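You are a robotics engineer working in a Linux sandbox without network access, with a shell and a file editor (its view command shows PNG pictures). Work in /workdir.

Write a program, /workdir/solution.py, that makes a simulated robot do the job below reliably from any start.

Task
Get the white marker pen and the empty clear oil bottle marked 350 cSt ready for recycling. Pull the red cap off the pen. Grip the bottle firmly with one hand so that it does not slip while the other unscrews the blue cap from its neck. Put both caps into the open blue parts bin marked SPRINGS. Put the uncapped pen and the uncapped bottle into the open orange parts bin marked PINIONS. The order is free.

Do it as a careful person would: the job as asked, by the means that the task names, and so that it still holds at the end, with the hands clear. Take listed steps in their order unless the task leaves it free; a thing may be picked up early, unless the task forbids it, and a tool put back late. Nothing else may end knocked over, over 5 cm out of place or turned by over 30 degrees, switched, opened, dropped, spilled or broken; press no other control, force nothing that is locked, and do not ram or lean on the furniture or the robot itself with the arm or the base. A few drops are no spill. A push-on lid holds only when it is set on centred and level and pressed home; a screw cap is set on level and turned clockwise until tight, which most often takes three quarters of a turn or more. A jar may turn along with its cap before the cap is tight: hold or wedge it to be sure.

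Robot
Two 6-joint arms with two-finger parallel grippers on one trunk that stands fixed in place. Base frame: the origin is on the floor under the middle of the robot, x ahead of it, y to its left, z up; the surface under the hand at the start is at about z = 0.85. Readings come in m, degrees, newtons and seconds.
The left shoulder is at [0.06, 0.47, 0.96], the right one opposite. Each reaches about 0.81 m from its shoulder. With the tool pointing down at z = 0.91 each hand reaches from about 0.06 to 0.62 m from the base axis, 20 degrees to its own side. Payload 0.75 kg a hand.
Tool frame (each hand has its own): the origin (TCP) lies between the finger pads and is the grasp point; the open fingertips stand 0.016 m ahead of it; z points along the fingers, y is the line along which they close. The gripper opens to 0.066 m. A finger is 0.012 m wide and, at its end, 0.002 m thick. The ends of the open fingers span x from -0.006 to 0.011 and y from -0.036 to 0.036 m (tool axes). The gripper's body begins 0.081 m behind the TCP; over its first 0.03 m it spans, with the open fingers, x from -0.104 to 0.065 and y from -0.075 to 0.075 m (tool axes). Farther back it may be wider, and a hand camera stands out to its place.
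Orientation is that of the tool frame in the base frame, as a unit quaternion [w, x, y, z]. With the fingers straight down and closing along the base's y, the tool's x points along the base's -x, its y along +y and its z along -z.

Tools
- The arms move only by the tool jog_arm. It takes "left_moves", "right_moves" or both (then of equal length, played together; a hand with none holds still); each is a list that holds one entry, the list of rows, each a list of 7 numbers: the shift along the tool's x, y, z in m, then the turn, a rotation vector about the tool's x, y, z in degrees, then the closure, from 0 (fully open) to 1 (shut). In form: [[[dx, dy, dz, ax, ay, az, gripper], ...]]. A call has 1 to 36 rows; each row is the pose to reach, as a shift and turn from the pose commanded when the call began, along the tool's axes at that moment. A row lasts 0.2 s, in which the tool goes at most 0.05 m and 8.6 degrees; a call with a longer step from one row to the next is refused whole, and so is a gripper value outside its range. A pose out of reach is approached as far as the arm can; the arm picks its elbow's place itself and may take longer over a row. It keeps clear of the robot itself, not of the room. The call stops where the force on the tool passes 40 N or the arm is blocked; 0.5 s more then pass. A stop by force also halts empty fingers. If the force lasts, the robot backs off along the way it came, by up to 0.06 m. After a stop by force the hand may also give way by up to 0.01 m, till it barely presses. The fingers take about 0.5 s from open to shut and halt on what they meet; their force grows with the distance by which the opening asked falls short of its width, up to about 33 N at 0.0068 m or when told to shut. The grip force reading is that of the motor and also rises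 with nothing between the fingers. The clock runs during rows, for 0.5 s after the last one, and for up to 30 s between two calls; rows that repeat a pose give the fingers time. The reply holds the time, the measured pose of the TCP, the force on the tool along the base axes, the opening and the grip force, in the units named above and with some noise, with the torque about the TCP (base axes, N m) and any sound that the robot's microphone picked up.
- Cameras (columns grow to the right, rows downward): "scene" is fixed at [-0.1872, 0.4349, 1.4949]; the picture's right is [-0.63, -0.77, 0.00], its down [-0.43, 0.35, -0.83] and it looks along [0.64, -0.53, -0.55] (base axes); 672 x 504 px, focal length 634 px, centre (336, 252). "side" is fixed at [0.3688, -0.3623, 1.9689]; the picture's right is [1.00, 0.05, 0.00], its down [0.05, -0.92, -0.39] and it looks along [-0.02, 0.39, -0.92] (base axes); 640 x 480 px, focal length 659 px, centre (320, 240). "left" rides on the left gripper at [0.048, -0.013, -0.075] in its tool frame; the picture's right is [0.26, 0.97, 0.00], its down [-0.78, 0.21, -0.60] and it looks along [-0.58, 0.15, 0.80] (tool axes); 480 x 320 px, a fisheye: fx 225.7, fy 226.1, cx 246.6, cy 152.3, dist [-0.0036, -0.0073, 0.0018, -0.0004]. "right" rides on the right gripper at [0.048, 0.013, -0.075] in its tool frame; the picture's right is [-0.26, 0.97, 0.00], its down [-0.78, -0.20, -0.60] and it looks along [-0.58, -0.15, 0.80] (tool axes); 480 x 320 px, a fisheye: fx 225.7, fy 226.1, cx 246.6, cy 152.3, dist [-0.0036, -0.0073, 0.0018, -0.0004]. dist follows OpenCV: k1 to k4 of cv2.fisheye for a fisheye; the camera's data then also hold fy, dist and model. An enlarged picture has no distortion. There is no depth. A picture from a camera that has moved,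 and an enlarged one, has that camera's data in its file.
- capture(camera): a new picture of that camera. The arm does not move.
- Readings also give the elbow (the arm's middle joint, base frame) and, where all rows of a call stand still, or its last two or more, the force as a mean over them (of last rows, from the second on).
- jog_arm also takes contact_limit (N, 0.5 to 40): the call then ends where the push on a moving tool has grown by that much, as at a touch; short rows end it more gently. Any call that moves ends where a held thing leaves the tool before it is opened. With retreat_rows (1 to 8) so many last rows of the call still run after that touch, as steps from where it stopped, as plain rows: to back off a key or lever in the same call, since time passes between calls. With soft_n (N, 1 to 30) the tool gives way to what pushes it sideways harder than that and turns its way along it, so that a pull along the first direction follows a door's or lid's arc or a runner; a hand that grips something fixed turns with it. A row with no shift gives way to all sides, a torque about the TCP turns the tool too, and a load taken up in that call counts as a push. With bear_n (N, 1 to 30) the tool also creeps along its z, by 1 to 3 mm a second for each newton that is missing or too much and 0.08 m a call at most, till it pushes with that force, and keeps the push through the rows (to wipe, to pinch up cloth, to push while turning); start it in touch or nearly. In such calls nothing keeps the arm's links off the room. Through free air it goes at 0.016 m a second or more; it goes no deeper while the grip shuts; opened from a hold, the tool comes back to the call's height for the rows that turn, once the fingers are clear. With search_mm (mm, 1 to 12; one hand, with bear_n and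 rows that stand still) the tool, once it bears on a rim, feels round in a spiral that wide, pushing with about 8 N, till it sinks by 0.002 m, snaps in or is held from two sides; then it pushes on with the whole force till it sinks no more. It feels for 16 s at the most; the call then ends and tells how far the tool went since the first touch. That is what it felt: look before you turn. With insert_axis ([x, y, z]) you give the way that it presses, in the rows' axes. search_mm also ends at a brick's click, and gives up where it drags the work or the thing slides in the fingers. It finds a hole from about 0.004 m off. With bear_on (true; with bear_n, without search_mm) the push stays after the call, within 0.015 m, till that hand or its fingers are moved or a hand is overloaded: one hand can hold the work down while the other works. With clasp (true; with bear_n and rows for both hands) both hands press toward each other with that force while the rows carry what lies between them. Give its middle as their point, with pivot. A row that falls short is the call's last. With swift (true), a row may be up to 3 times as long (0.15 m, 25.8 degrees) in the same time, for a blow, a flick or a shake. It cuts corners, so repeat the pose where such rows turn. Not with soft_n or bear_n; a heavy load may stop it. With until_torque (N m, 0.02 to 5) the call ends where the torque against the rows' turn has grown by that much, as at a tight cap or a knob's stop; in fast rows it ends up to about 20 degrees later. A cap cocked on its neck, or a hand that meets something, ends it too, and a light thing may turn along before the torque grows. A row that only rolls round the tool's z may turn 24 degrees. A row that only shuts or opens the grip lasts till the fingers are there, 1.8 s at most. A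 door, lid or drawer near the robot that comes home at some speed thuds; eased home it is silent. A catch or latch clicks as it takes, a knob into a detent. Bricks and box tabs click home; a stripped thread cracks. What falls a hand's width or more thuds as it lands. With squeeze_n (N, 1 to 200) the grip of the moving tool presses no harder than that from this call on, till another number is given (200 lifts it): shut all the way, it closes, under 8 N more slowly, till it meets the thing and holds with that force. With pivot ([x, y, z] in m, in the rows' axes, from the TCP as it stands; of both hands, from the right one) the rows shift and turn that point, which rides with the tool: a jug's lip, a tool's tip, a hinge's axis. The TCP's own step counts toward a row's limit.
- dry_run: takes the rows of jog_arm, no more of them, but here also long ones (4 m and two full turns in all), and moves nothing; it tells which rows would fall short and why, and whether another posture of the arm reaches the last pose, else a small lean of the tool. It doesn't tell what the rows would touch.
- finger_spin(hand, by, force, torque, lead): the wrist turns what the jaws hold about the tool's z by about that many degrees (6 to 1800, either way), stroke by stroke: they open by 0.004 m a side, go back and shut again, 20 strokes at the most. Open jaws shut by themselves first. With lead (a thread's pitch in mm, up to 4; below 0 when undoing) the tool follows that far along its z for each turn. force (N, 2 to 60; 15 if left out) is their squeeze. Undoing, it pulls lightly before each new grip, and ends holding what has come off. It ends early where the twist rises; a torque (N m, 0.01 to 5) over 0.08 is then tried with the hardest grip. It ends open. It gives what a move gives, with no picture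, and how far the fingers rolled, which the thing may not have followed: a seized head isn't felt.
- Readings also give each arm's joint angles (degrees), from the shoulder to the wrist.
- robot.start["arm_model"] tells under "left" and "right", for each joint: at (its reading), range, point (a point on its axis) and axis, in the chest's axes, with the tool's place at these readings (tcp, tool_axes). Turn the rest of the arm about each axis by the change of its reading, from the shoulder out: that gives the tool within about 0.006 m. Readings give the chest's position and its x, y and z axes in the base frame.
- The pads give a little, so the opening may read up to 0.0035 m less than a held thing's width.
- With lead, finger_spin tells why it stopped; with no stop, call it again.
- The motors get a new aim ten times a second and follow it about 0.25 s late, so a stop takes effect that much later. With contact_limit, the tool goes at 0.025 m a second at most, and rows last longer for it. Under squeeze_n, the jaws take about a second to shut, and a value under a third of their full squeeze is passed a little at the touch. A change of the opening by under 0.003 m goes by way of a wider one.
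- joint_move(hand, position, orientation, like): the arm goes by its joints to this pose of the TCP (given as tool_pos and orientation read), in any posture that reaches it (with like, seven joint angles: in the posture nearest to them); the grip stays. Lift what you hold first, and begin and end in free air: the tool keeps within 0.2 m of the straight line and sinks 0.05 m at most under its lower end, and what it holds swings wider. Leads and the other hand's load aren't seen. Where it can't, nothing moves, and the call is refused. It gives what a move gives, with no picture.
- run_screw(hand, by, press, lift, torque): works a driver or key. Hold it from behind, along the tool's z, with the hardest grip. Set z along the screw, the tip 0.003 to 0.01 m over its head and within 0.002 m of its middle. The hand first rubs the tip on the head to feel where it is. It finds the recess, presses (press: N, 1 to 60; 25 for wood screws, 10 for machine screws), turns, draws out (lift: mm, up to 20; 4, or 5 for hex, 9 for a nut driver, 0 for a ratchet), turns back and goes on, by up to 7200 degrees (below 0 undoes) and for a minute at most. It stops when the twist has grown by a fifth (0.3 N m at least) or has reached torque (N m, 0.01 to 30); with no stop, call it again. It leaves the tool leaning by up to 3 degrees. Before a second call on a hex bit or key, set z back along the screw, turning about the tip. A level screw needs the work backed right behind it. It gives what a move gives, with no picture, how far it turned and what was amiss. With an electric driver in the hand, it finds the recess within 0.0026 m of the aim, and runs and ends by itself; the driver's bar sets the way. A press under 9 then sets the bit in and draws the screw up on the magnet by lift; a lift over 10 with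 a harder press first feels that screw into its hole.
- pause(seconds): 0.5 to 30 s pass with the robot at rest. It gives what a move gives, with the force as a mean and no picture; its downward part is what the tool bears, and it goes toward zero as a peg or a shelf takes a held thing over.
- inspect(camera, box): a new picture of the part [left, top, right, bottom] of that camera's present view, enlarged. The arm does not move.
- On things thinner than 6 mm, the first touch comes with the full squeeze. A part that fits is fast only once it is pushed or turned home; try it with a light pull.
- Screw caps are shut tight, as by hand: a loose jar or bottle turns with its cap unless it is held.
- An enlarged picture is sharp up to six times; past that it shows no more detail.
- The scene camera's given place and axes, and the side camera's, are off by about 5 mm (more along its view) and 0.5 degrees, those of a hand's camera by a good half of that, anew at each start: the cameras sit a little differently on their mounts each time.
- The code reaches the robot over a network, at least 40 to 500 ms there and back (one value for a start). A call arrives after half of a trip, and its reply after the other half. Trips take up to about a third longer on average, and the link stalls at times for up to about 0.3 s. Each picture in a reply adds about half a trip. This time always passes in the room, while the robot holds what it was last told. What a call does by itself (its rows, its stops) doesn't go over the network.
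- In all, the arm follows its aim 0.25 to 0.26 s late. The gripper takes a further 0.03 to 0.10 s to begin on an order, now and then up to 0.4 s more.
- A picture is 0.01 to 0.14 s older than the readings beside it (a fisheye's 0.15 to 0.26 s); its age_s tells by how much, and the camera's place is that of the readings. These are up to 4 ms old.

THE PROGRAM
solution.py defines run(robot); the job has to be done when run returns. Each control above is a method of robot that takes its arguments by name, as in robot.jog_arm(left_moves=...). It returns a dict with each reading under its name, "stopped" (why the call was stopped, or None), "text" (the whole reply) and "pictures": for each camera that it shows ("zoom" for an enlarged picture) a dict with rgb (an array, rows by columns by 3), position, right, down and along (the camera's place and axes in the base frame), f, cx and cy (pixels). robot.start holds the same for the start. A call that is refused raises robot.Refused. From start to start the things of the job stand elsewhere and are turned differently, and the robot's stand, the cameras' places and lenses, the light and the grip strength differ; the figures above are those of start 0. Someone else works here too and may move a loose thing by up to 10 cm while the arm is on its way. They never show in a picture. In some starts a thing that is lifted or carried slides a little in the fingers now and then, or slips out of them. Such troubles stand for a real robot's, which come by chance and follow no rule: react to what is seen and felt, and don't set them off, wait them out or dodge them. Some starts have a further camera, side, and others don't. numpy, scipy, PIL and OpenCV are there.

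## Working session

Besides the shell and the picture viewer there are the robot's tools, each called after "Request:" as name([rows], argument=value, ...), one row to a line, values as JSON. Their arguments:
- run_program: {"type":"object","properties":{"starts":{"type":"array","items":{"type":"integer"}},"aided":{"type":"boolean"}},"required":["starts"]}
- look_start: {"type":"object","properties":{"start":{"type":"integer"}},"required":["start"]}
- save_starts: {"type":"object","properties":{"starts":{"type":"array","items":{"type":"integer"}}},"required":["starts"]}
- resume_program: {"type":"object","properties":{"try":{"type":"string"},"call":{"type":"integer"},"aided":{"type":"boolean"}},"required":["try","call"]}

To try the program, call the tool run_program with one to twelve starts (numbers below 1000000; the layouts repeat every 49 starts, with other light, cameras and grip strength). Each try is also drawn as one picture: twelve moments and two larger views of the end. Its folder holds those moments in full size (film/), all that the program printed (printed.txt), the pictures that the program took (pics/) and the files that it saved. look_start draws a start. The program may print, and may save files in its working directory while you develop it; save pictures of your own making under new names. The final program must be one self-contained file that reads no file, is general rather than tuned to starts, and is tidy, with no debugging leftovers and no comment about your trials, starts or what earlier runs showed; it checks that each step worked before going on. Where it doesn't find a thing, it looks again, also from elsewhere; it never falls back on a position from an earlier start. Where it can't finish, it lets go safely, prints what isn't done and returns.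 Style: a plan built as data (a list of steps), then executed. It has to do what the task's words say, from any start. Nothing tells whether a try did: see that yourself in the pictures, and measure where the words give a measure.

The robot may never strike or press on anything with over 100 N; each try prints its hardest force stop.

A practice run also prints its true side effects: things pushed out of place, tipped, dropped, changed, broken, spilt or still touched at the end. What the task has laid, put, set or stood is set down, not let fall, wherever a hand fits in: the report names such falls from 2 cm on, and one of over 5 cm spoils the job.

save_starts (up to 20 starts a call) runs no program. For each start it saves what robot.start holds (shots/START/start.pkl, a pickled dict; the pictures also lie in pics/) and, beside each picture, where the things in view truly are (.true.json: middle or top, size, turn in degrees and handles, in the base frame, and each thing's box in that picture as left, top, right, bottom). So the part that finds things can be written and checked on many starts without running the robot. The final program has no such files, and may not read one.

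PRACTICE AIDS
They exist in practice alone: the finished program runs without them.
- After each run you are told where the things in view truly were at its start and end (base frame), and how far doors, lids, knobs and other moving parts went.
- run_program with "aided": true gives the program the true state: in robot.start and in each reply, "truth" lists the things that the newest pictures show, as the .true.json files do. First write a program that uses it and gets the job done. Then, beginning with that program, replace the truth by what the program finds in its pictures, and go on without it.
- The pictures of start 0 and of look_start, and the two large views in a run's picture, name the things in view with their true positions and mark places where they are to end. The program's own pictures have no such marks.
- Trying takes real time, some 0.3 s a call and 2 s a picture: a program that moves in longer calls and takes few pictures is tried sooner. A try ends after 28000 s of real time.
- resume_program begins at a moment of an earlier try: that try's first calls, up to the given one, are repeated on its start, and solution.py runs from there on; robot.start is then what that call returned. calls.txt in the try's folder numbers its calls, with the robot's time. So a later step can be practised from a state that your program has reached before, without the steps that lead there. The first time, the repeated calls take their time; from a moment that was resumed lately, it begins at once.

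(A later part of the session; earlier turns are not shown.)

```bash
cd /workdir && cat src/e_plan.py src/f_motion.py src/g_job.py
```

```text
# ---------------------------------------------------------------- planning

ROOMY = 0.05
STANDOFF = 0.06
PULL = 0.04
STROKE = 45 * DEG
PARK = np.array([-20, -10, 90, 0, 90, 0]) * DEG
RANDOM = np.random.default_rng(0)


class Body:
    """Convex solids that move together, with points along their edges."""

    def __init__(self, placed, spacing):
        clouds = [pose(solid.points) for solid, pose in placed]
        planes = [Solid(cloud).planes for cloud in clouds]
        self.planes, self.first = np.vstack(planes), np.cumsum([0] + [len(p) for p in planes[:-1]])
        self.points = np.vstack([filled(cloud, spacing) for cloud in clouds])
        low, high = self.points.min(axis=0), self.points.max(axis=0)
        self.middle, self.half = (low + high) / 2, (high - low) / 2

    def distance(self, points, limit):
        points = points[(abs(points - self.middle) < self.half + limit).all(axis=1)]
        if not len(points):
            return limit
        heights = self.planes[:, :3] @ points.T + self.planes[:, 3:]
        return min(limit, np.maximum.reduceat(heights, self.first).min())

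    def gap(self, pose, other, other_pose, limit=ROOMY):
        if norm(pose(self.middle) - other_pose(other.middle)) > norm(self.half) + norm(other.half) + limit:
            return limit
        relative = pose.inverse() @ other_pose
        limit = self.distance(relative(other.points), limit)
        return limit if limit < 0 else other.distance(relative.local(self.points), limit)


@functools.lru_cache(maxsize=None)
def hand_body(hand, millimetres):
    return Body(hand_solids(hand, Pose(), millimetres / 1000), 0.014)


@functools.lru_cache(maxsize=None)
def thing_body(thing, cap):
    return Body(thing.solids(), 0.008)


LINK_BODY = Body([(LINK, Pose())], 0.05)


class Room:
    """What one hand, with its load, has to keep clear of."""

    def __init__(self, world, hand, opening=None, alone=False, but=None):
        self.hand, self.arm, self.back = hand, world.arms[hand], world.back
        self.body = hand_body(hand, round(1000 * (opening or world.opening[hand])))
        self.load = world.held(hand)
        self.things, self.contents = [], []
        for t in world.known():
            if t not in (self.load, but) and not (alone and t.holder):
                binned = not t.holder and t.name not in BINS and world.bin_at(t.pose.p)
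                (self.contents if binned else self.things).append((thing_body(t, t.cap), world.where(t)))
        self.limbs = [] if alone else Room.limbs_of(world, other(hand), world.joints(other(hand)))

    @staticmethod
    def limbs_of(world, hand, q):
        arm = world.arms[hand]
        return ([(hand_body(hand, round(1000 * world.opening[hand])), arm.pose(q))]
                + [(LINK_BODY, pose) for _, pose in link_solids(arm, q)])

    def height(self, points):
        """Clearance of the bench, which is taken to rise behind the things of the job."""
        above = points[:, 2] - TABLE
        return np.minimum(above, above - (1.2 * (points[:, 0] - self.back)).clip(0, 0.25)).min()

    def movers(self, q):
        tool = self.arm.pose(q)
        load = [(thing_body(self.load, self.load.cap), tool @ self.load.pose)] if self.load else []
        return [(self.body, tool), (LINK_BODY, link_solids(self.arm, q)[1][1])] + load

    @staticmethod
    def between(movers, obstacles, gap=ROOMY):
        for (body, pose), obstacle in itertools.product(movers, obstacles):
            if gap > 0:
                gap = body.gap(pose, *obstacle, gap)
        return gap

    def gap_to(self, q):
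        return self.between(self.movers(q), self.limbs)

    def gap(self, q, low=False):
        """The least clearance in a posture.  With low, fingertips and load may reach the bench."""
        movers = self.movers(q)
        clouds = [pose(body.points) for body, pose in movers]
        if low:
            clouds = [clouds[0][self.body.points[:, 2] < -0.02]]
        gap = self.between(movers, self.things + self.limbs, min(ROOMY, self.height(np.vstack(clouds))))
        return self.between(movers, self.contents, gap - 0.005) + 0.005

    def rate(self, poses, wanted):
        """Below 0 if the poses can't be taken in turn, else up to 1.5 for clearance and slack."""
        qs = [self.arm.angles(pose) for pose in poses]
        slack = min(self.arm.slack(q) for q in qs)
        if slack < 0 or np.ptp(qs, axis=0).max() > 130 * DEG:
            return -3 + min(slack, 0)
        gap = ROOMY
        for q in qs:
            gap = min(gap, self.gap(q, low=True))
            if gap < 0.002:
                return max(-3, 40 * (gap - 0.002) - 0.5)
        return np.sqrt(min(gap / wanted, 1)) + 0.5 * np.sqrt(min(slack / (15 * DEG), 1))


def optimise(score, ranges, tries=250):
    """The best (score, result) of a function, by random search and refinement."""
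    low, high = np.array(ranges, float).T
    pool = [(*score(*x), x) for x in RANDOM.uniform(low, high, (tries, len(low)))]
    for width, keep in ((0.15, 8), (0.1, 6), (0.07, 4), (0.04, 3), (0.02, 2)):
        pool = sorted(pool, key=lambda entry: -entry[0])[:keep]
        near = np.repeat([entry[2] for entry in pool], 64 // keep, axis=0)
        near = (near + width * (high - low) * RANDOM.normal(size=near.shape)).clip(low, high)
        pool += [(*score(*x), x) for x in near]
    return max(pool, key=lambda entry: entry[0])[:2]


# A way to hold a round thing: ranges of the place along its axis, of the fingers' slant toward
# that axis (degrees) and of the side (above 0: the hand's wide back faces the cap), and how far
# the fingertips reach past the axis.
Hold = namedtuple("Hold", "along slant side depth width")
HOLDS = {
    "pen": {"cap": Hold((0.052, 0.06), (-48, -2), (-1, 1), 0.012, 2 * PEN_RADIUS),
            "body": Hold((-0.022, -0.004), (0, 38), (-1, 1), 0.011, 2 * PEN_RADIUS)},
    "bottle": {"cap": Hold((0.05, 0.05), (-90, -90), (1, 1), 0.008, 0.026),
               "body": Hold((0.012, 0.014), (-6, -4.5), (1, 1), 0.011, 2 * BOTTLE_RADIUS)}}
LOOSE_HOLDS = {
    "pen": Hold((-0.02, 0.005), (-35, 35), (-1, 1), 0.011, 2 * PEN_RADIUS),
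    "bottle": Hold((-0.02, 0.012), (-35, 35), (-1, 1), 0.011, 2 * BOTTLE_RADIUS),
    "red cap": Hold((-0.006, 0.006), (-90, 90), (-1, 1), 0.012, 2 * PEN_RADIUS),
    "blue cap": Hold((0, 0), (-90, 90), (-1, 1), 0.008, 0.026)}


def grip(hold, along, slant, side, around):
    """The tool's pose in the thing's frame."""
    inward = heading(around)
    z = np.cos(slant * DEG) * inward + np.sin(slant * DEG) * Z
    y = np.copysign(1, side) * np.cross(Z, inward)
    return Pose(Z * along - z * (TIP - hold.depth), axes(z, np.cross(y, z)))


def backed(pose, distance):
    return pose @ Pose(-Z * distance)


def fingertips(opening):
    return box((-0.0012, 0.0085), (-opening / 2 - 0.002, opening / 2 + 0.002), [TIP])


def lying(tool):
    """Axes that lay a thing along x with the tool, given in the thing's frame, above it."""
    return np.column_stack([Z, -Y, X]) @ axes(Z, -tool.R[:, 2] + 1e-6 * X).T


def swung(yaw, pitch, lean):
    return turn(Z * yaw) @ turn(Y * pitch * DEG) @ turn(X * lean * DEG)


def opening_for(hold):
    return min(OPEN, hold.width + (0.016 if hold.width < 0.02 else 0.026))


def settled(world, thing, tool, opening):
    """A grasp in the base frame, drawn back as far as its fingertips need to clear the bench."""
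    lack = world.floor(world.where(thing).p) + 0.001 - tool(fingertips(opening))[:, 2].min()
    return backed(tool, max(0, lack) / max(-tool.R[2, 2], 0.2))


def plan_pick(world, hand, thing, hold):
    """Score and grip with which a hand lifts a resting thing."""
    opening, pose = opening_for(hold), world.where(thing)
    room = Room(world, hand, opening, alone=True, but=thing)

    def score(along, slant, side, around):
        inner = grip(hold, along, slant, side, around)
        tool = settled(world, thing, pose @ inner, opening)
        depth = hold.depth - norm(tool.p - pose(inner.p))
        if depth < 0.003 or tool.R[2, 2] > 0:
            return -4 + tool.R[2, 2] * -0.5, inner
        rating = room.rate([tool, backed(tool, STANDOFF), tool.shifted(Z * 0.03)], 0.02)
        return rating + (rating > 0) * 150 * min(depth, 0.008), inner

    return optimise(score, [hold.along, hold.slant, hold.side, (-np.pi, np.pi)], 400)


def plan_meeting(world, thing, hold, cap_hand):
    """Score, the holder's pose, and the grip with which the free hand takes the other part."""
    first, second = thing.holder, other(thing.holder)
    screwed, held = thing.name == "bottle", thing.pose.inverse()
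    rooms = {first: Room(world, first, alone=True),
             second: Room(world, second, opening_for(hold), alone=True)}
    axial = abs(hold.slant[0]) == 90
    base = np.arctan2(held.R[1, 2], held.R[0, 2])

    def score(x, y, z, yaw, pitch, lean, along, slant, side, around):
        inner = grip(hold, along, slant, side, base + around)
        pose = Pose([x, y, z], swung(yaw, pitch, lean) @ lying(held if abs(held.R[2, 2]) < 0.9 else inner))
        tools = {first: [pose @ held], second: [pose @ inner, backed(pose @ inner, STANDOFF)]}
        if screwed:
            tools[cap_hand] += [tools[cap_hand][0] @ Pose(R=turn(Z * a)) for a in (-STROKE, STROKE)]
        for h in HANDS:
            tools[h].append(tools[h][0].shifted(pose.R[:, 2] * (PULL if h == cap_hand else -PULL)))
        slack = min(world.arms[h].slack(world.arms[h].angles(p)) for h in HANDS for p in tools[h])
        if slack < 0:
            return -4 + slack, None
        apart = min(rooms[first].body.gap(a, rooms[second].body, b, 0.03)
                    for a, b in itertools.product(tools[first][:-1], tools[second][:-1]))
        if apart < 0.004:
            return -3.5 + 5 * apart, None
        rating = min(rooms[h].rate(tools[h], 0.03) for h in HANDS)
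        bonus = np.sqrt(apart / 0.03) - 2 * (z - TABLE) - 2 * abs(x - (world.front + world.back) / 2)
        return rating + (rating > 0) * (0.5 + bonus), (tools[first][0], inner)

    across = -np.pi / 2 if cap_hand == "right" else np.pi / 2
    turns = (-np.pi, np.pi) if axial or abs(held.R[2, 2]) > 0.9 else (-1.2, 1.2)
    return optimise(score, [(world.front + 0.05, world.back - 0.06), (-0.2, 0.2), (TABLE + 0.04, TABLE + 0.2),
                            (across - 0.8, across + 0.8), (-70, -20) if screwed else (-20, 20), (-45, 45),
                            hold.along, hold.slant, hold.side, turns], 500)


def plan_release(world, thing, base, ranges, prefer, standing):
    """Score and pose, in the frame base, at which the holder lets go of a thing.

    ranges bound the thing's middle in that frame; prefer rates its pose there.
    """
    hand, held, points = thing.holder, thing.pose.inverse(), thing.points()
    opening = world.opening[hand] + 0.008
    room = Room(world, hand, opening, alone=True)
    level = axes(-np.sign(held.R[2, 2] - 1e-3) * Z).T if standing else lying(held)

    def score(x, y, lift, yaw, pitch, lean):
        pose = base @ Pose([x, y, 0], swung(yaw, pitch, lean) @ level)
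        lowest = min(pose(points)[:, 2].min(), (pose @ held)(fingertips(opening))[:, 2].min())
        pose = pose.shifted(Z * (world.floor(pose.p) + lift - lowest))
        fall = pose.p[2] - world.floor(pose.p) + (points @ level[2]).min()
        if fall > 0.018:
            return -4 - fall, None
        tool = pose @ held
        rating = room.rate([tool, tool.shifted(Z * 0.025), tool.shifted(Z * STANDOFF)], 0.012)
        inner = base.inverse() @ pose
        return rating + (rating > 0) * (0.5 - 25 * fall + prefer(inner)), inner

    tall = np.ptp(points @ level[2]) > 0.05
    pitch, lean = (1, 1) if tall else (8, 35) if np.ptp(points[:, 2]) > 0.05 else (30, 35)
    return optimise(score, [*ranges, (0.002, 0.018), (-np.pi, np.pi), (-pitch, pitch), (-lean, lean)], 500)


def sweep(arm, a, b, straight):
    """Postures in small steps from a to b; with straight, the fingers keep to a line."""
    start, end = arm.pose(a).p, arm.pose(b).p
    shares = np.linspace(0, 1, int(max(norm(b - a) / (7 * DEG), norm(end - start) / 0.015)) + 2)[1:]
    qs = [a + t * (b - a) for t in shares]
    if straight:
        qs = [arm.angles(Pose(start + t * (end - start), arm.pose(q).R)) for t, q in zip(shares, qs)]
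    return qs


def plan_route(room, start, goal):
    """Legs, each a list of postures, that lead clear of everything from start to goal."""
    arm = room.arm
    ends = [(q, room.gap(q)) for q in (start, goal)]
    slack = min(0, arm.slack(start), arm.slack(goal)) - 3 * DEG

    def leg(a, b, margin):
        for straight in (True, False):
            qs = sweep(arm, a, b, straight)
            if min(map(arm.slack, qs)) > slack and abs(np.diff([a] + qs, axis=0)).max() < 20 * DEG:
                needs = [min([margin] + [gap - 0.002 + 0.05 * norm(q - end) for end, gap in ends]) for q in qs]
                order = RANDOM.permutation(len(qs))
                return qs if all(room.gap(qs[k]) >= needs[k] for k in order) else None
        return None

    def raised(q, angle):
        return [q - np.array([0, angle, 0, 0, 0, 0]) * DEG] if angle else []

    lifts = sorted(itertools.product((0, 7, 14, 24), repeat=2), key=sum)
    for margin in (0.03, 0.015):
        detours = [raised(start, a) + raised(goal, b) for a, b in lifts]
        detours += [raised(start, RANDOM.choice((0, 10)))
                    + raised((start + goal) / 2 + RANDOM.normal(size=6) * [0.3, 0.2, 0.3, 0.5, 0.4, 0.7], 15)
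                    + raised(goal, RANDOM.choice((0, 10))) for _ in range(60)]
        for vias in detours:
            stops = [start] + vias + [goal]
            legs = list(itertools.takewhile(bool, (leg(a, b, margin) for a, b in zip(stops, stops[1:]))))
            if len(legs) == len(vias) + 1:
                return legs
    return None


# ------------------------------------------------------------------ motion

FRICTION = np.array([0.15, 0.45, 0.35, 0.15, 0.15, 0.2]) * DEG


class Pilot:
    """Moves the arms to postures of the estimate, making up for their sag and friction."""

    def __init__(self, robot, world):
        self.robot, self.world = robot, world
        self.aims = {h: world.q[h].copy() for h in HANDS}
        self.preload = {h: np.zeros(6) for h in HANDS}
        self.closure = {h: 1 - min(world.opening[h] / OPEN, 1) for h in HANDS}

    def call(self, name, **arguments):
        try:
            reply = getattr(self.robot, name)(**arguments)
        except self.robot.Refused as refusal:
            raise Trouble(f"{name} was refused: {refusal}") from None
        self.world.read(reply)
        return reply

    def forced(self, name, **arguments):
        """A call that may change the commanded poses by itself."""
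        lags = {h: self.aims[h] - self.world.q[h] for h in HANDS}
        reply = self.call(name, **arguments)
        self.aims = {h: self.world.q[h] + lags[h] for h in HANDS}
        return reply

    def commands(self, hand, legs):
        """One commanded posture a row, easing in and out of each leg."""
        arm, q, preload = self.world.arms[hand], self.world.joints(hand), self.preload[hand]
        lag, rows = self.aims[hand] - q - preload, [self.aims[hand]]
        for leg in legs:
            knots = [rows[-1]]
            for goal in leg:
                preload = (preload + 3 * (goal - q)).clip(-FRICTION, FRICTION)
                knots.append(goal + lag + preload)
                q = goal
            poses = [arm.pose(knot) for knot in knots]
            steps = [max(np.array(a.apart(b)) / (0.04, 7.5 * DEG)) + 1e-6 for a, b in zip(poses, poses[1:])]
            ends = np.cumsum([0] + steps)
            count = int(ends[-1] + 2.99)
            speed = np.minimum(np.arange(1, count + 1), np.arange(count, 0, -1)).clip(0, 3)
            marks = np.cumsum(speed) / speed.sum() * ends[-1]
            rows += list(np.column_stack([np.interp(marks, ends, column) for column in np.transpose(knots)]))
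        self.preload[hand] = preload
        return rows[1:]

    def jog(self, rows, **options):
        """Send commanded postures, given for one or both hands, with the present closures."""
        count = max(map(len, rows.values()))
        for first in range(0, count, 22):
            moves, lasts = {}, {}
            for hand, qs in rows.items():
                arm = self.world.arms[hand]
                part = (qs + qs[-1:] * count)[first:min(first + 22, count)]
                steps = [arm.pose(self.aims[hand]).inverse() @ arm.pose(q) for q in part]
                moves[hand + "_moves"] = [[[*s.p.tolist(), *(turn_of(s.R) / DEG).tolist(), self.closure[hand]]
                                           for s in steps]]
                lasts[hand] = part[-1]
            aims = dict(self.aims, **lasts)
            stopped = self.forced("jog_arm", **moves, **options)["stopped"]
            if stopped:
                raise Trouble(f"a move was stopped: {stopped}")
            self.aims = aims

    def follow(self, routes):
        self.jog({hand: self.commands(hand, legs) for hand, legs in routes.items()})

    def line(self, hand, pose):
        arm = self.world.arms[hand]
        start = self.world.tool(hand)
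        shares = np.linspace(0, 1, int(start.apart(pose)[0] / 0.008) + 2)[1:]
        qs = [arm.angles(start.toward(pose, share)) for share in shares]
        if abs(np.diff([self.world.joints(hand)] + qs, axis=0)).max() > 40 * DEG or arm.slack(qs[-1]) < -15 * DEG:
            raise Trouble(f"the {hand} arm can't go straight to its aim")
        return qs

    def glide(self, hand, pose, tolerance=0.01, tries=4):
        """Go straight to a pose, and correct till the tool is that near to it."""
        for _ in range(tries):
            self.follow({hand: [self.line(hand, pose)]})
            distance, angle = self.world.tool(hand).apart(pose)
            if distance < tolerance and angle < 8 * tolerance + DEG:
                break
        return distance

    def travel(self, hand, goal, opening=None):
        """Go through free air to a posture."""
        route = plan_route(Room(self.world, hand, opening), self.world.joints(hand), goal)
        if route is None:
            raise Trouble(f"no clear way for the {hand} hand")
        if opening:
            self.closure[hand] = 1 - opening / OPEN
        self.follow({hand: route})

    def jaws(self, hand, opening):
        self.closure[hand] = float(np.clip(1 - opening / OPEN, 0, 1))
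        self.jog({hand: [self.aims[hand]] * 3})


# ----------------------------------------------------------------- the job

class Job:
    """The robot's actions.  Each checks its result and raises Trouble if that is amiss."""

    def __init__(self, robot):
        self.world = World(robot.start)
        self.pilot = Pilot(robot, self.world)
        self.views = [self.world.view(c, p) for c, p in robot.start["pictures"].items()]
        self.stowed = set()

    def look(self, camera):
        view = self.world.view(camera, self.pilot.call("capture", camera=camera)["pictures"][camera])
        return self.world.observe(view)

    def confirm(self, hand, thing):
        seen, missing = self.look(hand)

    def park(self, hand):
        if abs(self.world.joints(hand) - PARK).max() > 10 * DEG:
            self.pilot.travel(hand, PARK)

    def make_way(self, hand, poses):
        """Take the other hand away from where this one is to go."""
        world, aside = self.world, other(hand)
        mine = Room(world, hand, alone=True)
        mine.things = []

        def clear(q):
            mine.limbs = Room.limbs_of(world, aside, q)
            return min(mine.gap_to(world.arms[hand].angles(pose)) for pose in poses) >= ROOMY

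        if not world.held(aside):
            return self.park(aside)
        room, q = Room(world, aside), world.joints(aside)
        for swing, lift in itertools.product(range(0, 90, 12), (0, 6, 12)):
            goal = q - np.array([swing, lift, 0, 0, 0, 0]) * DEG
            if clear(goal) and room.gap(goal) > 0.03:
                return self.pilot.travel(aside, goal) if swing or lift else None
        raise Trouble(f"the {aside} hand can't make way")

    def take(self, hand, thing, hold, inner):
        """Bring a hand to a grip on a thing, looking on the way, and shut it."""
        world, pilot, opening = self.world, self.pilot, opening_for(hold)

        def aim():
            return settled(world, thing, world.where(thing) @ inner, opening)

        pilot.travel(hand, world.arms[hand].angles(backed(aim(), STANDOFF)), opening)
        self.confirm(hand, thing)
        pilot.glide(hand, backed(aim(), 0.03), 0.004)
        self.confirm(hand, thing)
        pilot.glide(hand, backed(aim(), 0.008), 0.002)
        pilot.glide(hand, aim(), 0.0015, 3)
        pilot.jaws(hand, 0)
        if not hold.width - 0.0045 < world.opening[hand] < hold.width + 0.003:
            raise Trouble(f"the {hand} hand did not get the {thing.name}")

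    def attach(self, hand, thing, pose):
        """Note that a thing, last seen at pose, now lies centred between a hand's fingers."""
        inner = self.world.tool(hand).inverse() @ pose
        inner = Pose(inner.p * [1, 0, 1], axes(inner.R[:, 2] * [1, 0, 1], inner.R[:, 0]))
        self.world.put(thing, inner, spread(np.array([0.002, 0.0005, 0.002]), np.array([1, 3, 1])), hand)

    def pick(self, hand, thing, hold, inner):
        world = self.world
        self.park(other(hand))
        self.take(hand, thing, hold, inner)
        self.attach(hand, thing, thing.pose)
        self.pilot.glide(hand, world.tool(hand).shifted(Z * 0.03))
        self.confirm(hand, thing)

    def uncap(self, name):
        world, pilot, thing = self.world, self.pilot, self.world.things[name]
        first, part = ("right", "cap") if name == "pen" else ("left", "body")
        score, inner = plan_pick(world, first, thing, HOLDS[name][part])
        if score < 0:
            raise Trouble("no grasp")
        self.pick(first, thing, HOLDS[name][part], inner)
        hold = HOLDS[name]["body" if part == "cap" else "cap"]
        score, meeting = plan_meeting(world, thing, hold, "right")
        if score < 0:
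            raise Trouble("no meeting")
        pilot.travel(first, world.arms[first].angles(meeting[0]))
        pilot.glide(first, meeting[0])
        self.confirm(first, thing)
        self.take(other(first), thing, hold, meeting[1])
        pose, cap = world.where(thing), thing.cap
        self.attach("left", thing, pose)
        self.attach("right", cap, pose @ Pose(Z * thing.seat))
        thing.cap = None
        if name == "bottle":
            print(pilot.forced("finger_spin", hand="right", by=-720, force=60, lead=-2.5)["text"])
        pilot.follow({h: [pilot.line(h, world.tool(h).shifted(pose.R[:, 2] * PULL * (1 if h == "right" else -1)))]
                      for h in HANDS})
        for h in HANDS:
            self.look(h)
            pilot.call("inspect", camera=h, box=[140, 40, 360, 260])

    def stow(self, name, bin_name):
        world, pilot = self.world, self.pilot
        thing, target = world.things[name], world.things[bin_name]
        hand = thing.holder
        prefer = (lambda p: 25 * min(abs(p.p[0]), 0.03) - abs(p.R[0, 2])) if name == "pen" else (lambda p: 0)
        ranges = [(-0.035, 0.035), (-0.05, 0.05) if "cap" in name else (-0.012, 0.012)]
        score, inner = plan_release(world, thing, target.pose, ranges, prefer, name == "blue cap")
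        if score < 0:
            raise Trouble("no release")

        def aim(height):
            return (target.pose @ inner @ thing.pose.inverse()).shifted(Z * height)

        self.make_way(hand, [aim(0), aim(STANDOFF)])
        pilot.travel(hand, world.arms[hand].angles(aim(STANDOFF)))
        self.confirm(hand, target)
        pilot.glide(hand, aim(0.04), 0.003)
        self.confirm(hand, target)
        pilot.glide(hand, aim(0.012), 0.002)
        pilot.glide(hand, aim(0), 0.002, 3)
        pose, tool = world.where(thing), aim(0)
        pilot.jaws(hand, world.opening[hand] + 0.009)
        world.put(thing, pose.shifted(Z * (world.floor(pose.p) - pose(thing.points())[:, 2].min())), spread(0.005, 5))
        pilot.glide(hand, tool.shifted(Z * 0.03), tries=1)
        pilot.glide(hand, tool.shifted(Z * (STANDOFF + 0.01)), tries=1)
        self.look(hand)
        self.stowed.add(name)
```

```bash
cd /workdir && cat dev/harness.py dev/tools.py solution.py dev/t6.py m.py; ls runs; ls runs/013*
```

```text
"""Practice wrapper: logs every call, compares the estimate with the truth when aided."""
import sys,pickle,time,traceback,os
sys.path.insert(0,'/workdir/dev')
import numpy as np,cv2
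import main
from main import *
from tools import overlay,truth_poses
NAMES={'marker pen':'pen','marker cap':'red cap','damper oil bottle':'bottle','oil bottle cap':'blue cap'}
class Spy:
    def __init__(s,robot):
        s.robot=robot; s.start=robot.start; s.Refused=robot.Refused; s.n=0; s.log=[]; s.events=[]; s.f=open('log.txt','w'); s.job=None; s.truth=robot.start.get('truth')
    def say(s,*a): print(*a,file=s.f,flush=True)
    def __getattr__(s,name):
        def call(**k):
            st=[f.name for f in traceback.extract_stack() if 'main.py' in f.filename and f.name not in('call','forced','jog','follow','run','<lambda>','work')]
            try: r=getattr(s.robot,name)(**k)
            except s.Refused as e: s.say('REFUSED',name,e); raise
            s.n+=1; s.truth=r.get('truth',s.truth); o=f"{s.n} {'>'.join(st)} {name}"
            if name in('capture','inspect'): o+=' '+k['camera']
            for h in HANDS:
                if h+'_moves' in k or k.get('hand')==h:
                    o+=f" {h[0].upper()}{len(k.get(h+'_moves',[[]])[0])} p{(np.array(r[h+'_tool_pos'])*1000).round().astype(int)} F{np.round(r[h+'_ft_force']).astype(int)} w{r[h+'_gripper_width']*1000:.1f}"
            if r.get('stopped'): o+=' STOP '+str(r['stopped'])
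            t=r['text']
            if name=='finger_spin': o+=' '+t[:t.find('clock')][:400]
            for l in t.split('\n'):
                if 'sound' in l.lower() or 'heard' in l.lower(): o+=' | '+l[:100]
            s.say(o,f"t{r.get('clock',0):.0f}" if 'clock' in r else '')
            s.log.append((name,k,{a:b for a,b in r.items() if a!='pictures'},st)); s.events.append(('read',s.log[-1][2]))
            return r
        return call
def snap(w): return dict(errors={k:e.copy() for k,e in w.errors.items()},P=w.P.copy(),q=dict(w.q),opening=dict(w.opening),fb=(w.front,w.back),things={n:(t.pose and (t.pose.p,t.pose.R),t.holder,bool(t.cap)) for n,t in w.things.items()})
def install(spy):
    vi=View.__init__
    def init(v,c,p): vi(v,c,p); v.picture=p
    View.__init__=init
    observe=World.observe; glide=Pilot.glide; jog=Pilot.jog; spy.lag=[]
    def obs(w,v,things=None):
        t0={h:w.tool(h).p for h in HANDS}; p0={t:w.where(t).p for t in w.known()}
        spy.events.append(('see',spy.n,v.camera,v.picture,snap(w)))
        seen,miss=observe(w,v,things)
        o='   seen '+','.join(f"{t.name}{((w.where(t).p-p0[t])*1000).round().astype(int) if norm(w.where(t).p-p0[t])>.0015 else ''}" for t in seen)+(' MISSING '+','.join(t.name for t in miss) if miss else '')
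        if v.camera in HANDS: o+=f" tool{((w.tool(v.camera).p-t0[v.camera])*1000).round(1)}"
        for t in spy.truth or []:
            n=NAMES.get(t['name'])
            if n and w.things[n].pose is not None and (w.things[n] in seen or w.things[n].holder): o+=f" err {n}{((w.where(w.things[n]).p-t['centre'])*1000).round(1)}"
        spy.say(o); os.makedirs('ov',exist_ok=True); cv2.imwrite(f'ov/{spy.n:03d}_{v.camera}.jpg',overlay(w,v,1.5))
        return seen,miss
    def gl(p,hand,pose,*a,**k):
        d=glide(p,hand,pose,*a,**k); t=p.world.tool(hand); spy.say(f"   off {((t.p-pose.p)*1000).round(1)} {t.apart(pose)[1]/DEG:.1f}deg"); return d
    def jg(p,rows,**k):
        b={h:(p.aims[h].copy(),p.world.q[h].copy()) for h in rows}; jog(p,rows,**k)
        for h in rows: spy.lag.append((spy.n,h,*b[h],np.array(rows[h]),p.world.q[h].copy(),p.preload[h].copy(),p.world.held(h) and p.world.held(h).name))
    World.observe=obs; Pilot.glide=gl; Pilot.jog=jg
def play(robot,body):
    spy=Spy(robot); install(spy)
    import builtins
    main.print=lambda *a:(spy.say('##',*a),builtins.print(*a))
    try: body(spy)
    except Exception: spy.say(traceback.format_exc()); print(traceback.format_exc()[-600:])
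    finally: pickle.dump((spy.log,spy.lag),open('log.pkl','wb')); pickle.dump((robot.start,spy.events),open('events.pkl','wb'))
def unsnap(w,d):
    w.errors={k:e.copy() for k,e in d['errors'].items()}; w.P=d['P'].copy(); w.q=dict(d['q']); w.opening=dict(d['opening']); w.front,w.back=d['fb']
    caps={'pen':'red cap','bottle':'blue cap'}
    for n,(p,h,c) in d['things'].items():
        t=w.things[n]; t.pose=p and Pose(*p); t.holder=h; t.cap=w.things[caps[n]] if c else None
def resumed(spy,run,call):
    start,ev=pickle.load(open(f'/workdir/runs/{run}/events.pkl','rb')); log,lag=pickle.load(open(f'/workdir/runs/{run}/log.pkl','rb'))
    now=spy.start; spy.start=start; job=Job(spy); w=job.world
    e=[e for e in ev if e[0]=='see' and e[1]<=call][-1]; unsnap(w,e[4]); w.observe(w.view(e[2],e[3])); w.read(now); spy.n=call
    for h in HANDS:
        l=[l for l in lag if l[1]==h and l[0]<=call]
        if l: job.pilot.aims[h]=l[-1][4][-1].copy(); job.pilot.preload[h]=l[-1][6].copy()
        g=[k[h+'_moves'][0][-1][6] for n,k,r,st in log[:call] if h+'_moves' in k]
        if g: job.pilot.closure[h]=g[-1]
    return job
import sys,pickle,json,glob,time
sys.path.insert(0,'/workdir/dev'); sys.path.insert(0,'/workdir')
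from main import *
from mont import mont
np.set_printoptions(precision=1,suppress=True,linewidth=170)
def shot(i):
    s=pickle.load(open(f'/workdir/shots/{i}/start.pkl','rb')); th={}
    for f in glob.glob(f'/workdir/shots/{i}/pics/*.true.json'):
        for t in json.load(open(f))['things']: th[(t['name'],tuple(t['centre']))]=t
    return s,truth_poses(list(th.values()))
def truth_poses(T):
    o={}; bins=sorted([t for t in T if t['name']=='parts bin'],key=lambda t:t['centre'][1]); g={t['name']:t for t in T}
    for n,t in zip(('blue bin','orange bin'),bins): o[n]=Pose(t['centre'],turn(Z*t['yaw']*DEG))
    if 'marker pen' in g and 'marker cap' in g:
        a=np.array(g['marker cap']['centre'])-g['marker pen']['centre']; a[2]=0
        o['pen']=Pose(np.array(g['marker pen']['centre'])+Z*.0005,axes(a))
    if 'damper oil bottle' in g: o['bottle']=Pose(g['damper oil bottle']['centre'])
    return o
def overlay(w,v,k=2,things=None):
    im=cv2.resize(v.rgb[:,:,::-1].astype(np.uint8),None,fx=k,fy=k,interpolation=cv2.INTER_CUBIC)
    B=[b for t in (things or w.known()) for b in w.borders(v,t,w.where(t),w.screens(v,t))]
    if v.camera in HANDS: B+=list(w.finger_borders(v))
    for c,p,n,s in B:
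        for a in v.project(p): cv2.circle(im,tuple(((a+.5)*k-.5).round().astype(int)),1 if k>1.4 else 0,(0,255,0),-1)
    return im
import sys; sys.path.insert(0,'/workdir/dev')
from harness import *
def body(robot):
    job=resumed(robot,'011_start0',79); w=job.world; P=job.pilot; h='right'; B=w.things['bottle']; axis=w.where(B).R[:,2]; p0={k:w.tool(k).p for k in HANDS}
    def rep(s):
        T={t['name']:t for t in robot.truth}; b,c=T['damper oil bottle'],T['oil bottle cap']; r=robot.log[-1][2]
        robot.say('RES',s,'q6 %.0f'%(w.q[h][5]/DEG),'sep %.1f'%(1000*(w.tool(h).p-w.tool('left').p)@axis),'L',((w.tool('left').p-p0['left'])*1000).round(),'R',((w.tool(h).p-p0[h])*1000).round(),'true %.1f'%(1000*norm(np.array(b['centre'])-c['centre'])),b['tilt'],c['tilt'],'F %.0f %.0f'%(axis@r['right_ft_force'],axis@r['left_ft_force']),'w',w.opening[h],r['clock'],r['stopped'])
    def roll(a):
        q=w.joints(h); g=q.copy(); g[5]+=a*DEG; P.follow({h:[list(np.linspace(q,g,8)[1:])]})
    for k in range(5):
        if k: P.jaws(h,.04); roll(120); rep('back'); P.jaws(h,0); rep('shut')
        for j in range(3):
            a=-30 if k==0 else -40
            r=P.forced('jog_arm',right_moves=[[[0,0,0,0,0,a*min(i,5)/5,1] for i in range(1,9)]],bear_n=3,insert_axis=[0,0,-1]); rep('turn')
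            if k+j==0: robot.say('RES',r['text'][r['text'].find('chest axes'):])
            if (w.tool(h).p-w.tool('left').p)@axis>.055: return
def run(robot): play(robot,body)
from tools import *
def setup(i):
    s,T=shot(i); w=World(s)
    for n,p in T.items(): w.put(w.things[n],p,spread(.0005,.3))
    w.survey_bench()
    for h in HANDS: w.q[h]=PARK.copy()
    return w
def take(w,h,t,tool,width):
    pose=w.where(t); w.q[h]=w.arms[h].angles(tool); w.opening[h]=width; t.pose=tool.inverse()@pose; t.holder=h
def route(w,h,tool,op=None):
    t0=time.time(); q=w.arms[h].angles(tool); r=plan_route(Room(w,h,op),w.q[h],q); w.q[h]=q
    return f"[{len(r) if r else 'X'},{time.time()-t0:.0f}s]"
def desc(g): return f"(al {1000*(g.p+g.R[:,2]*0)[2]:.0f} sl {np.arcsin(g.R[2,2])/DEG:.0f} {'+' if g.R[2,0]<0 else '-'})"
if __name__=='__main__':
  for i in map(int,sys.argv[1:]):
    w=setup(i)
    for name,first,part in (('pen','right','cap'),('bottle','left','body')):
        t=w.things[name]; t0=time.time(); hold=HOLDS[name][part]; o=f'{i} {name}'
        sc,g=plan_pick(w,first,t,hold); o+=f' pick {sc:.2f}{desc(g)} {time.time()-t0:.0f}s'
        if sc<0: print(o); continue
        tool=settled(w,t,t.pose@g,opening_for(hold)); o+=route(w,first,backed(tool,STANDOFF),opening_for(hold))
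        take(w,first,t,tool,hold.width); w.q[first]=w.arms[first].angles(tool.shifted(Z*.03))
        h2=HOLDS[name]['body' if part=='cap' else 'cap']; t0=time.time()
        sc,r=plan_meeting(w,t,h2,'right'); o+=f' meet {sc:.2f} {time.time()-t0:.0f}s'
        if sc<0: print(o); continue
        o+=route(w,first,r[0]); P=w.where(t); sec=other(first); o+=f' {(P.p*100).round()} {desc(r[1])}'+route(w,sec,backed(P@r[1],STANDOFF),opening_for(h2))
        w.q[sec]=w.arms[sec].angles(P@r[1]); w.opening[sec]=h2.width
        o+=' apart %.0f'%(1000*hand_body('left',round(1000*w.opening['left'])).gap(w.tool('left'),hand_body('right',round(1000*w.opening['right'])),w.tool('right')))
        cap=t.cap; t.cap=None; cap.pose=w.tool('right').inverse()@P@Pose(Z*t.seat); cap.holder='right'; t.pose=w.tool('left').inverse()@P; t.holder='left'
        for th,b in ((cap,'blue bin'),(t,'orange bin')):
            B=w.things[b]; t0=time.time()
            pref=(lambda p:25*min(abs(p.p[0]),.03)-abs(p.R[0,2])) if th.name=='pen' else (lambda p:0)
            sc,inner=plan_release(w,th,B.pose,[(-.035,.035),(-.05,.05)] if th is cap else [(-.034,.034),(-.012,.012)],pref,th.name=='blue cap')
            o+=f' | {th.name} {sc:.2f} {time.time()-t0:.0f}s'; h=th.holder
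            if sc>0:
                tool=B.pose@inner@th.pose.inverse(); o+=f' {(inner.p*1000+[0,0,25]).round()} gap {1000*Room(w,h,w.opening[h]+.008,True).gap(w.arms[h].angles(tool),True):.0f}'
                th.pose=B.pose@inner
            else: th.pose=None
            th.holder=None; w.q[h]=PARK.copy()
        print(o,flush=True)
import sys,cv2,os
from mont import mont
cols=int(sys.argv[1]); ims=[]
for f in sys.argv[2:]:
    im=cv2.imread(f); cv2.putText(im,os.path.basename(f)[:-4],(5,20),0,0.6,(0,255,255),2); ims.append(im)
cv2.imwrite('/tmp/m.png',mont(ims,cols))
004_start2
005_start7
006_start2
007_start9
008_start2
009_start0
010_start0
011_start0
012_start0
013_start0
calls.txt
events.pkl
film
film.png
log.pkl
log.txt
ov
printed.txt
solution.py
```

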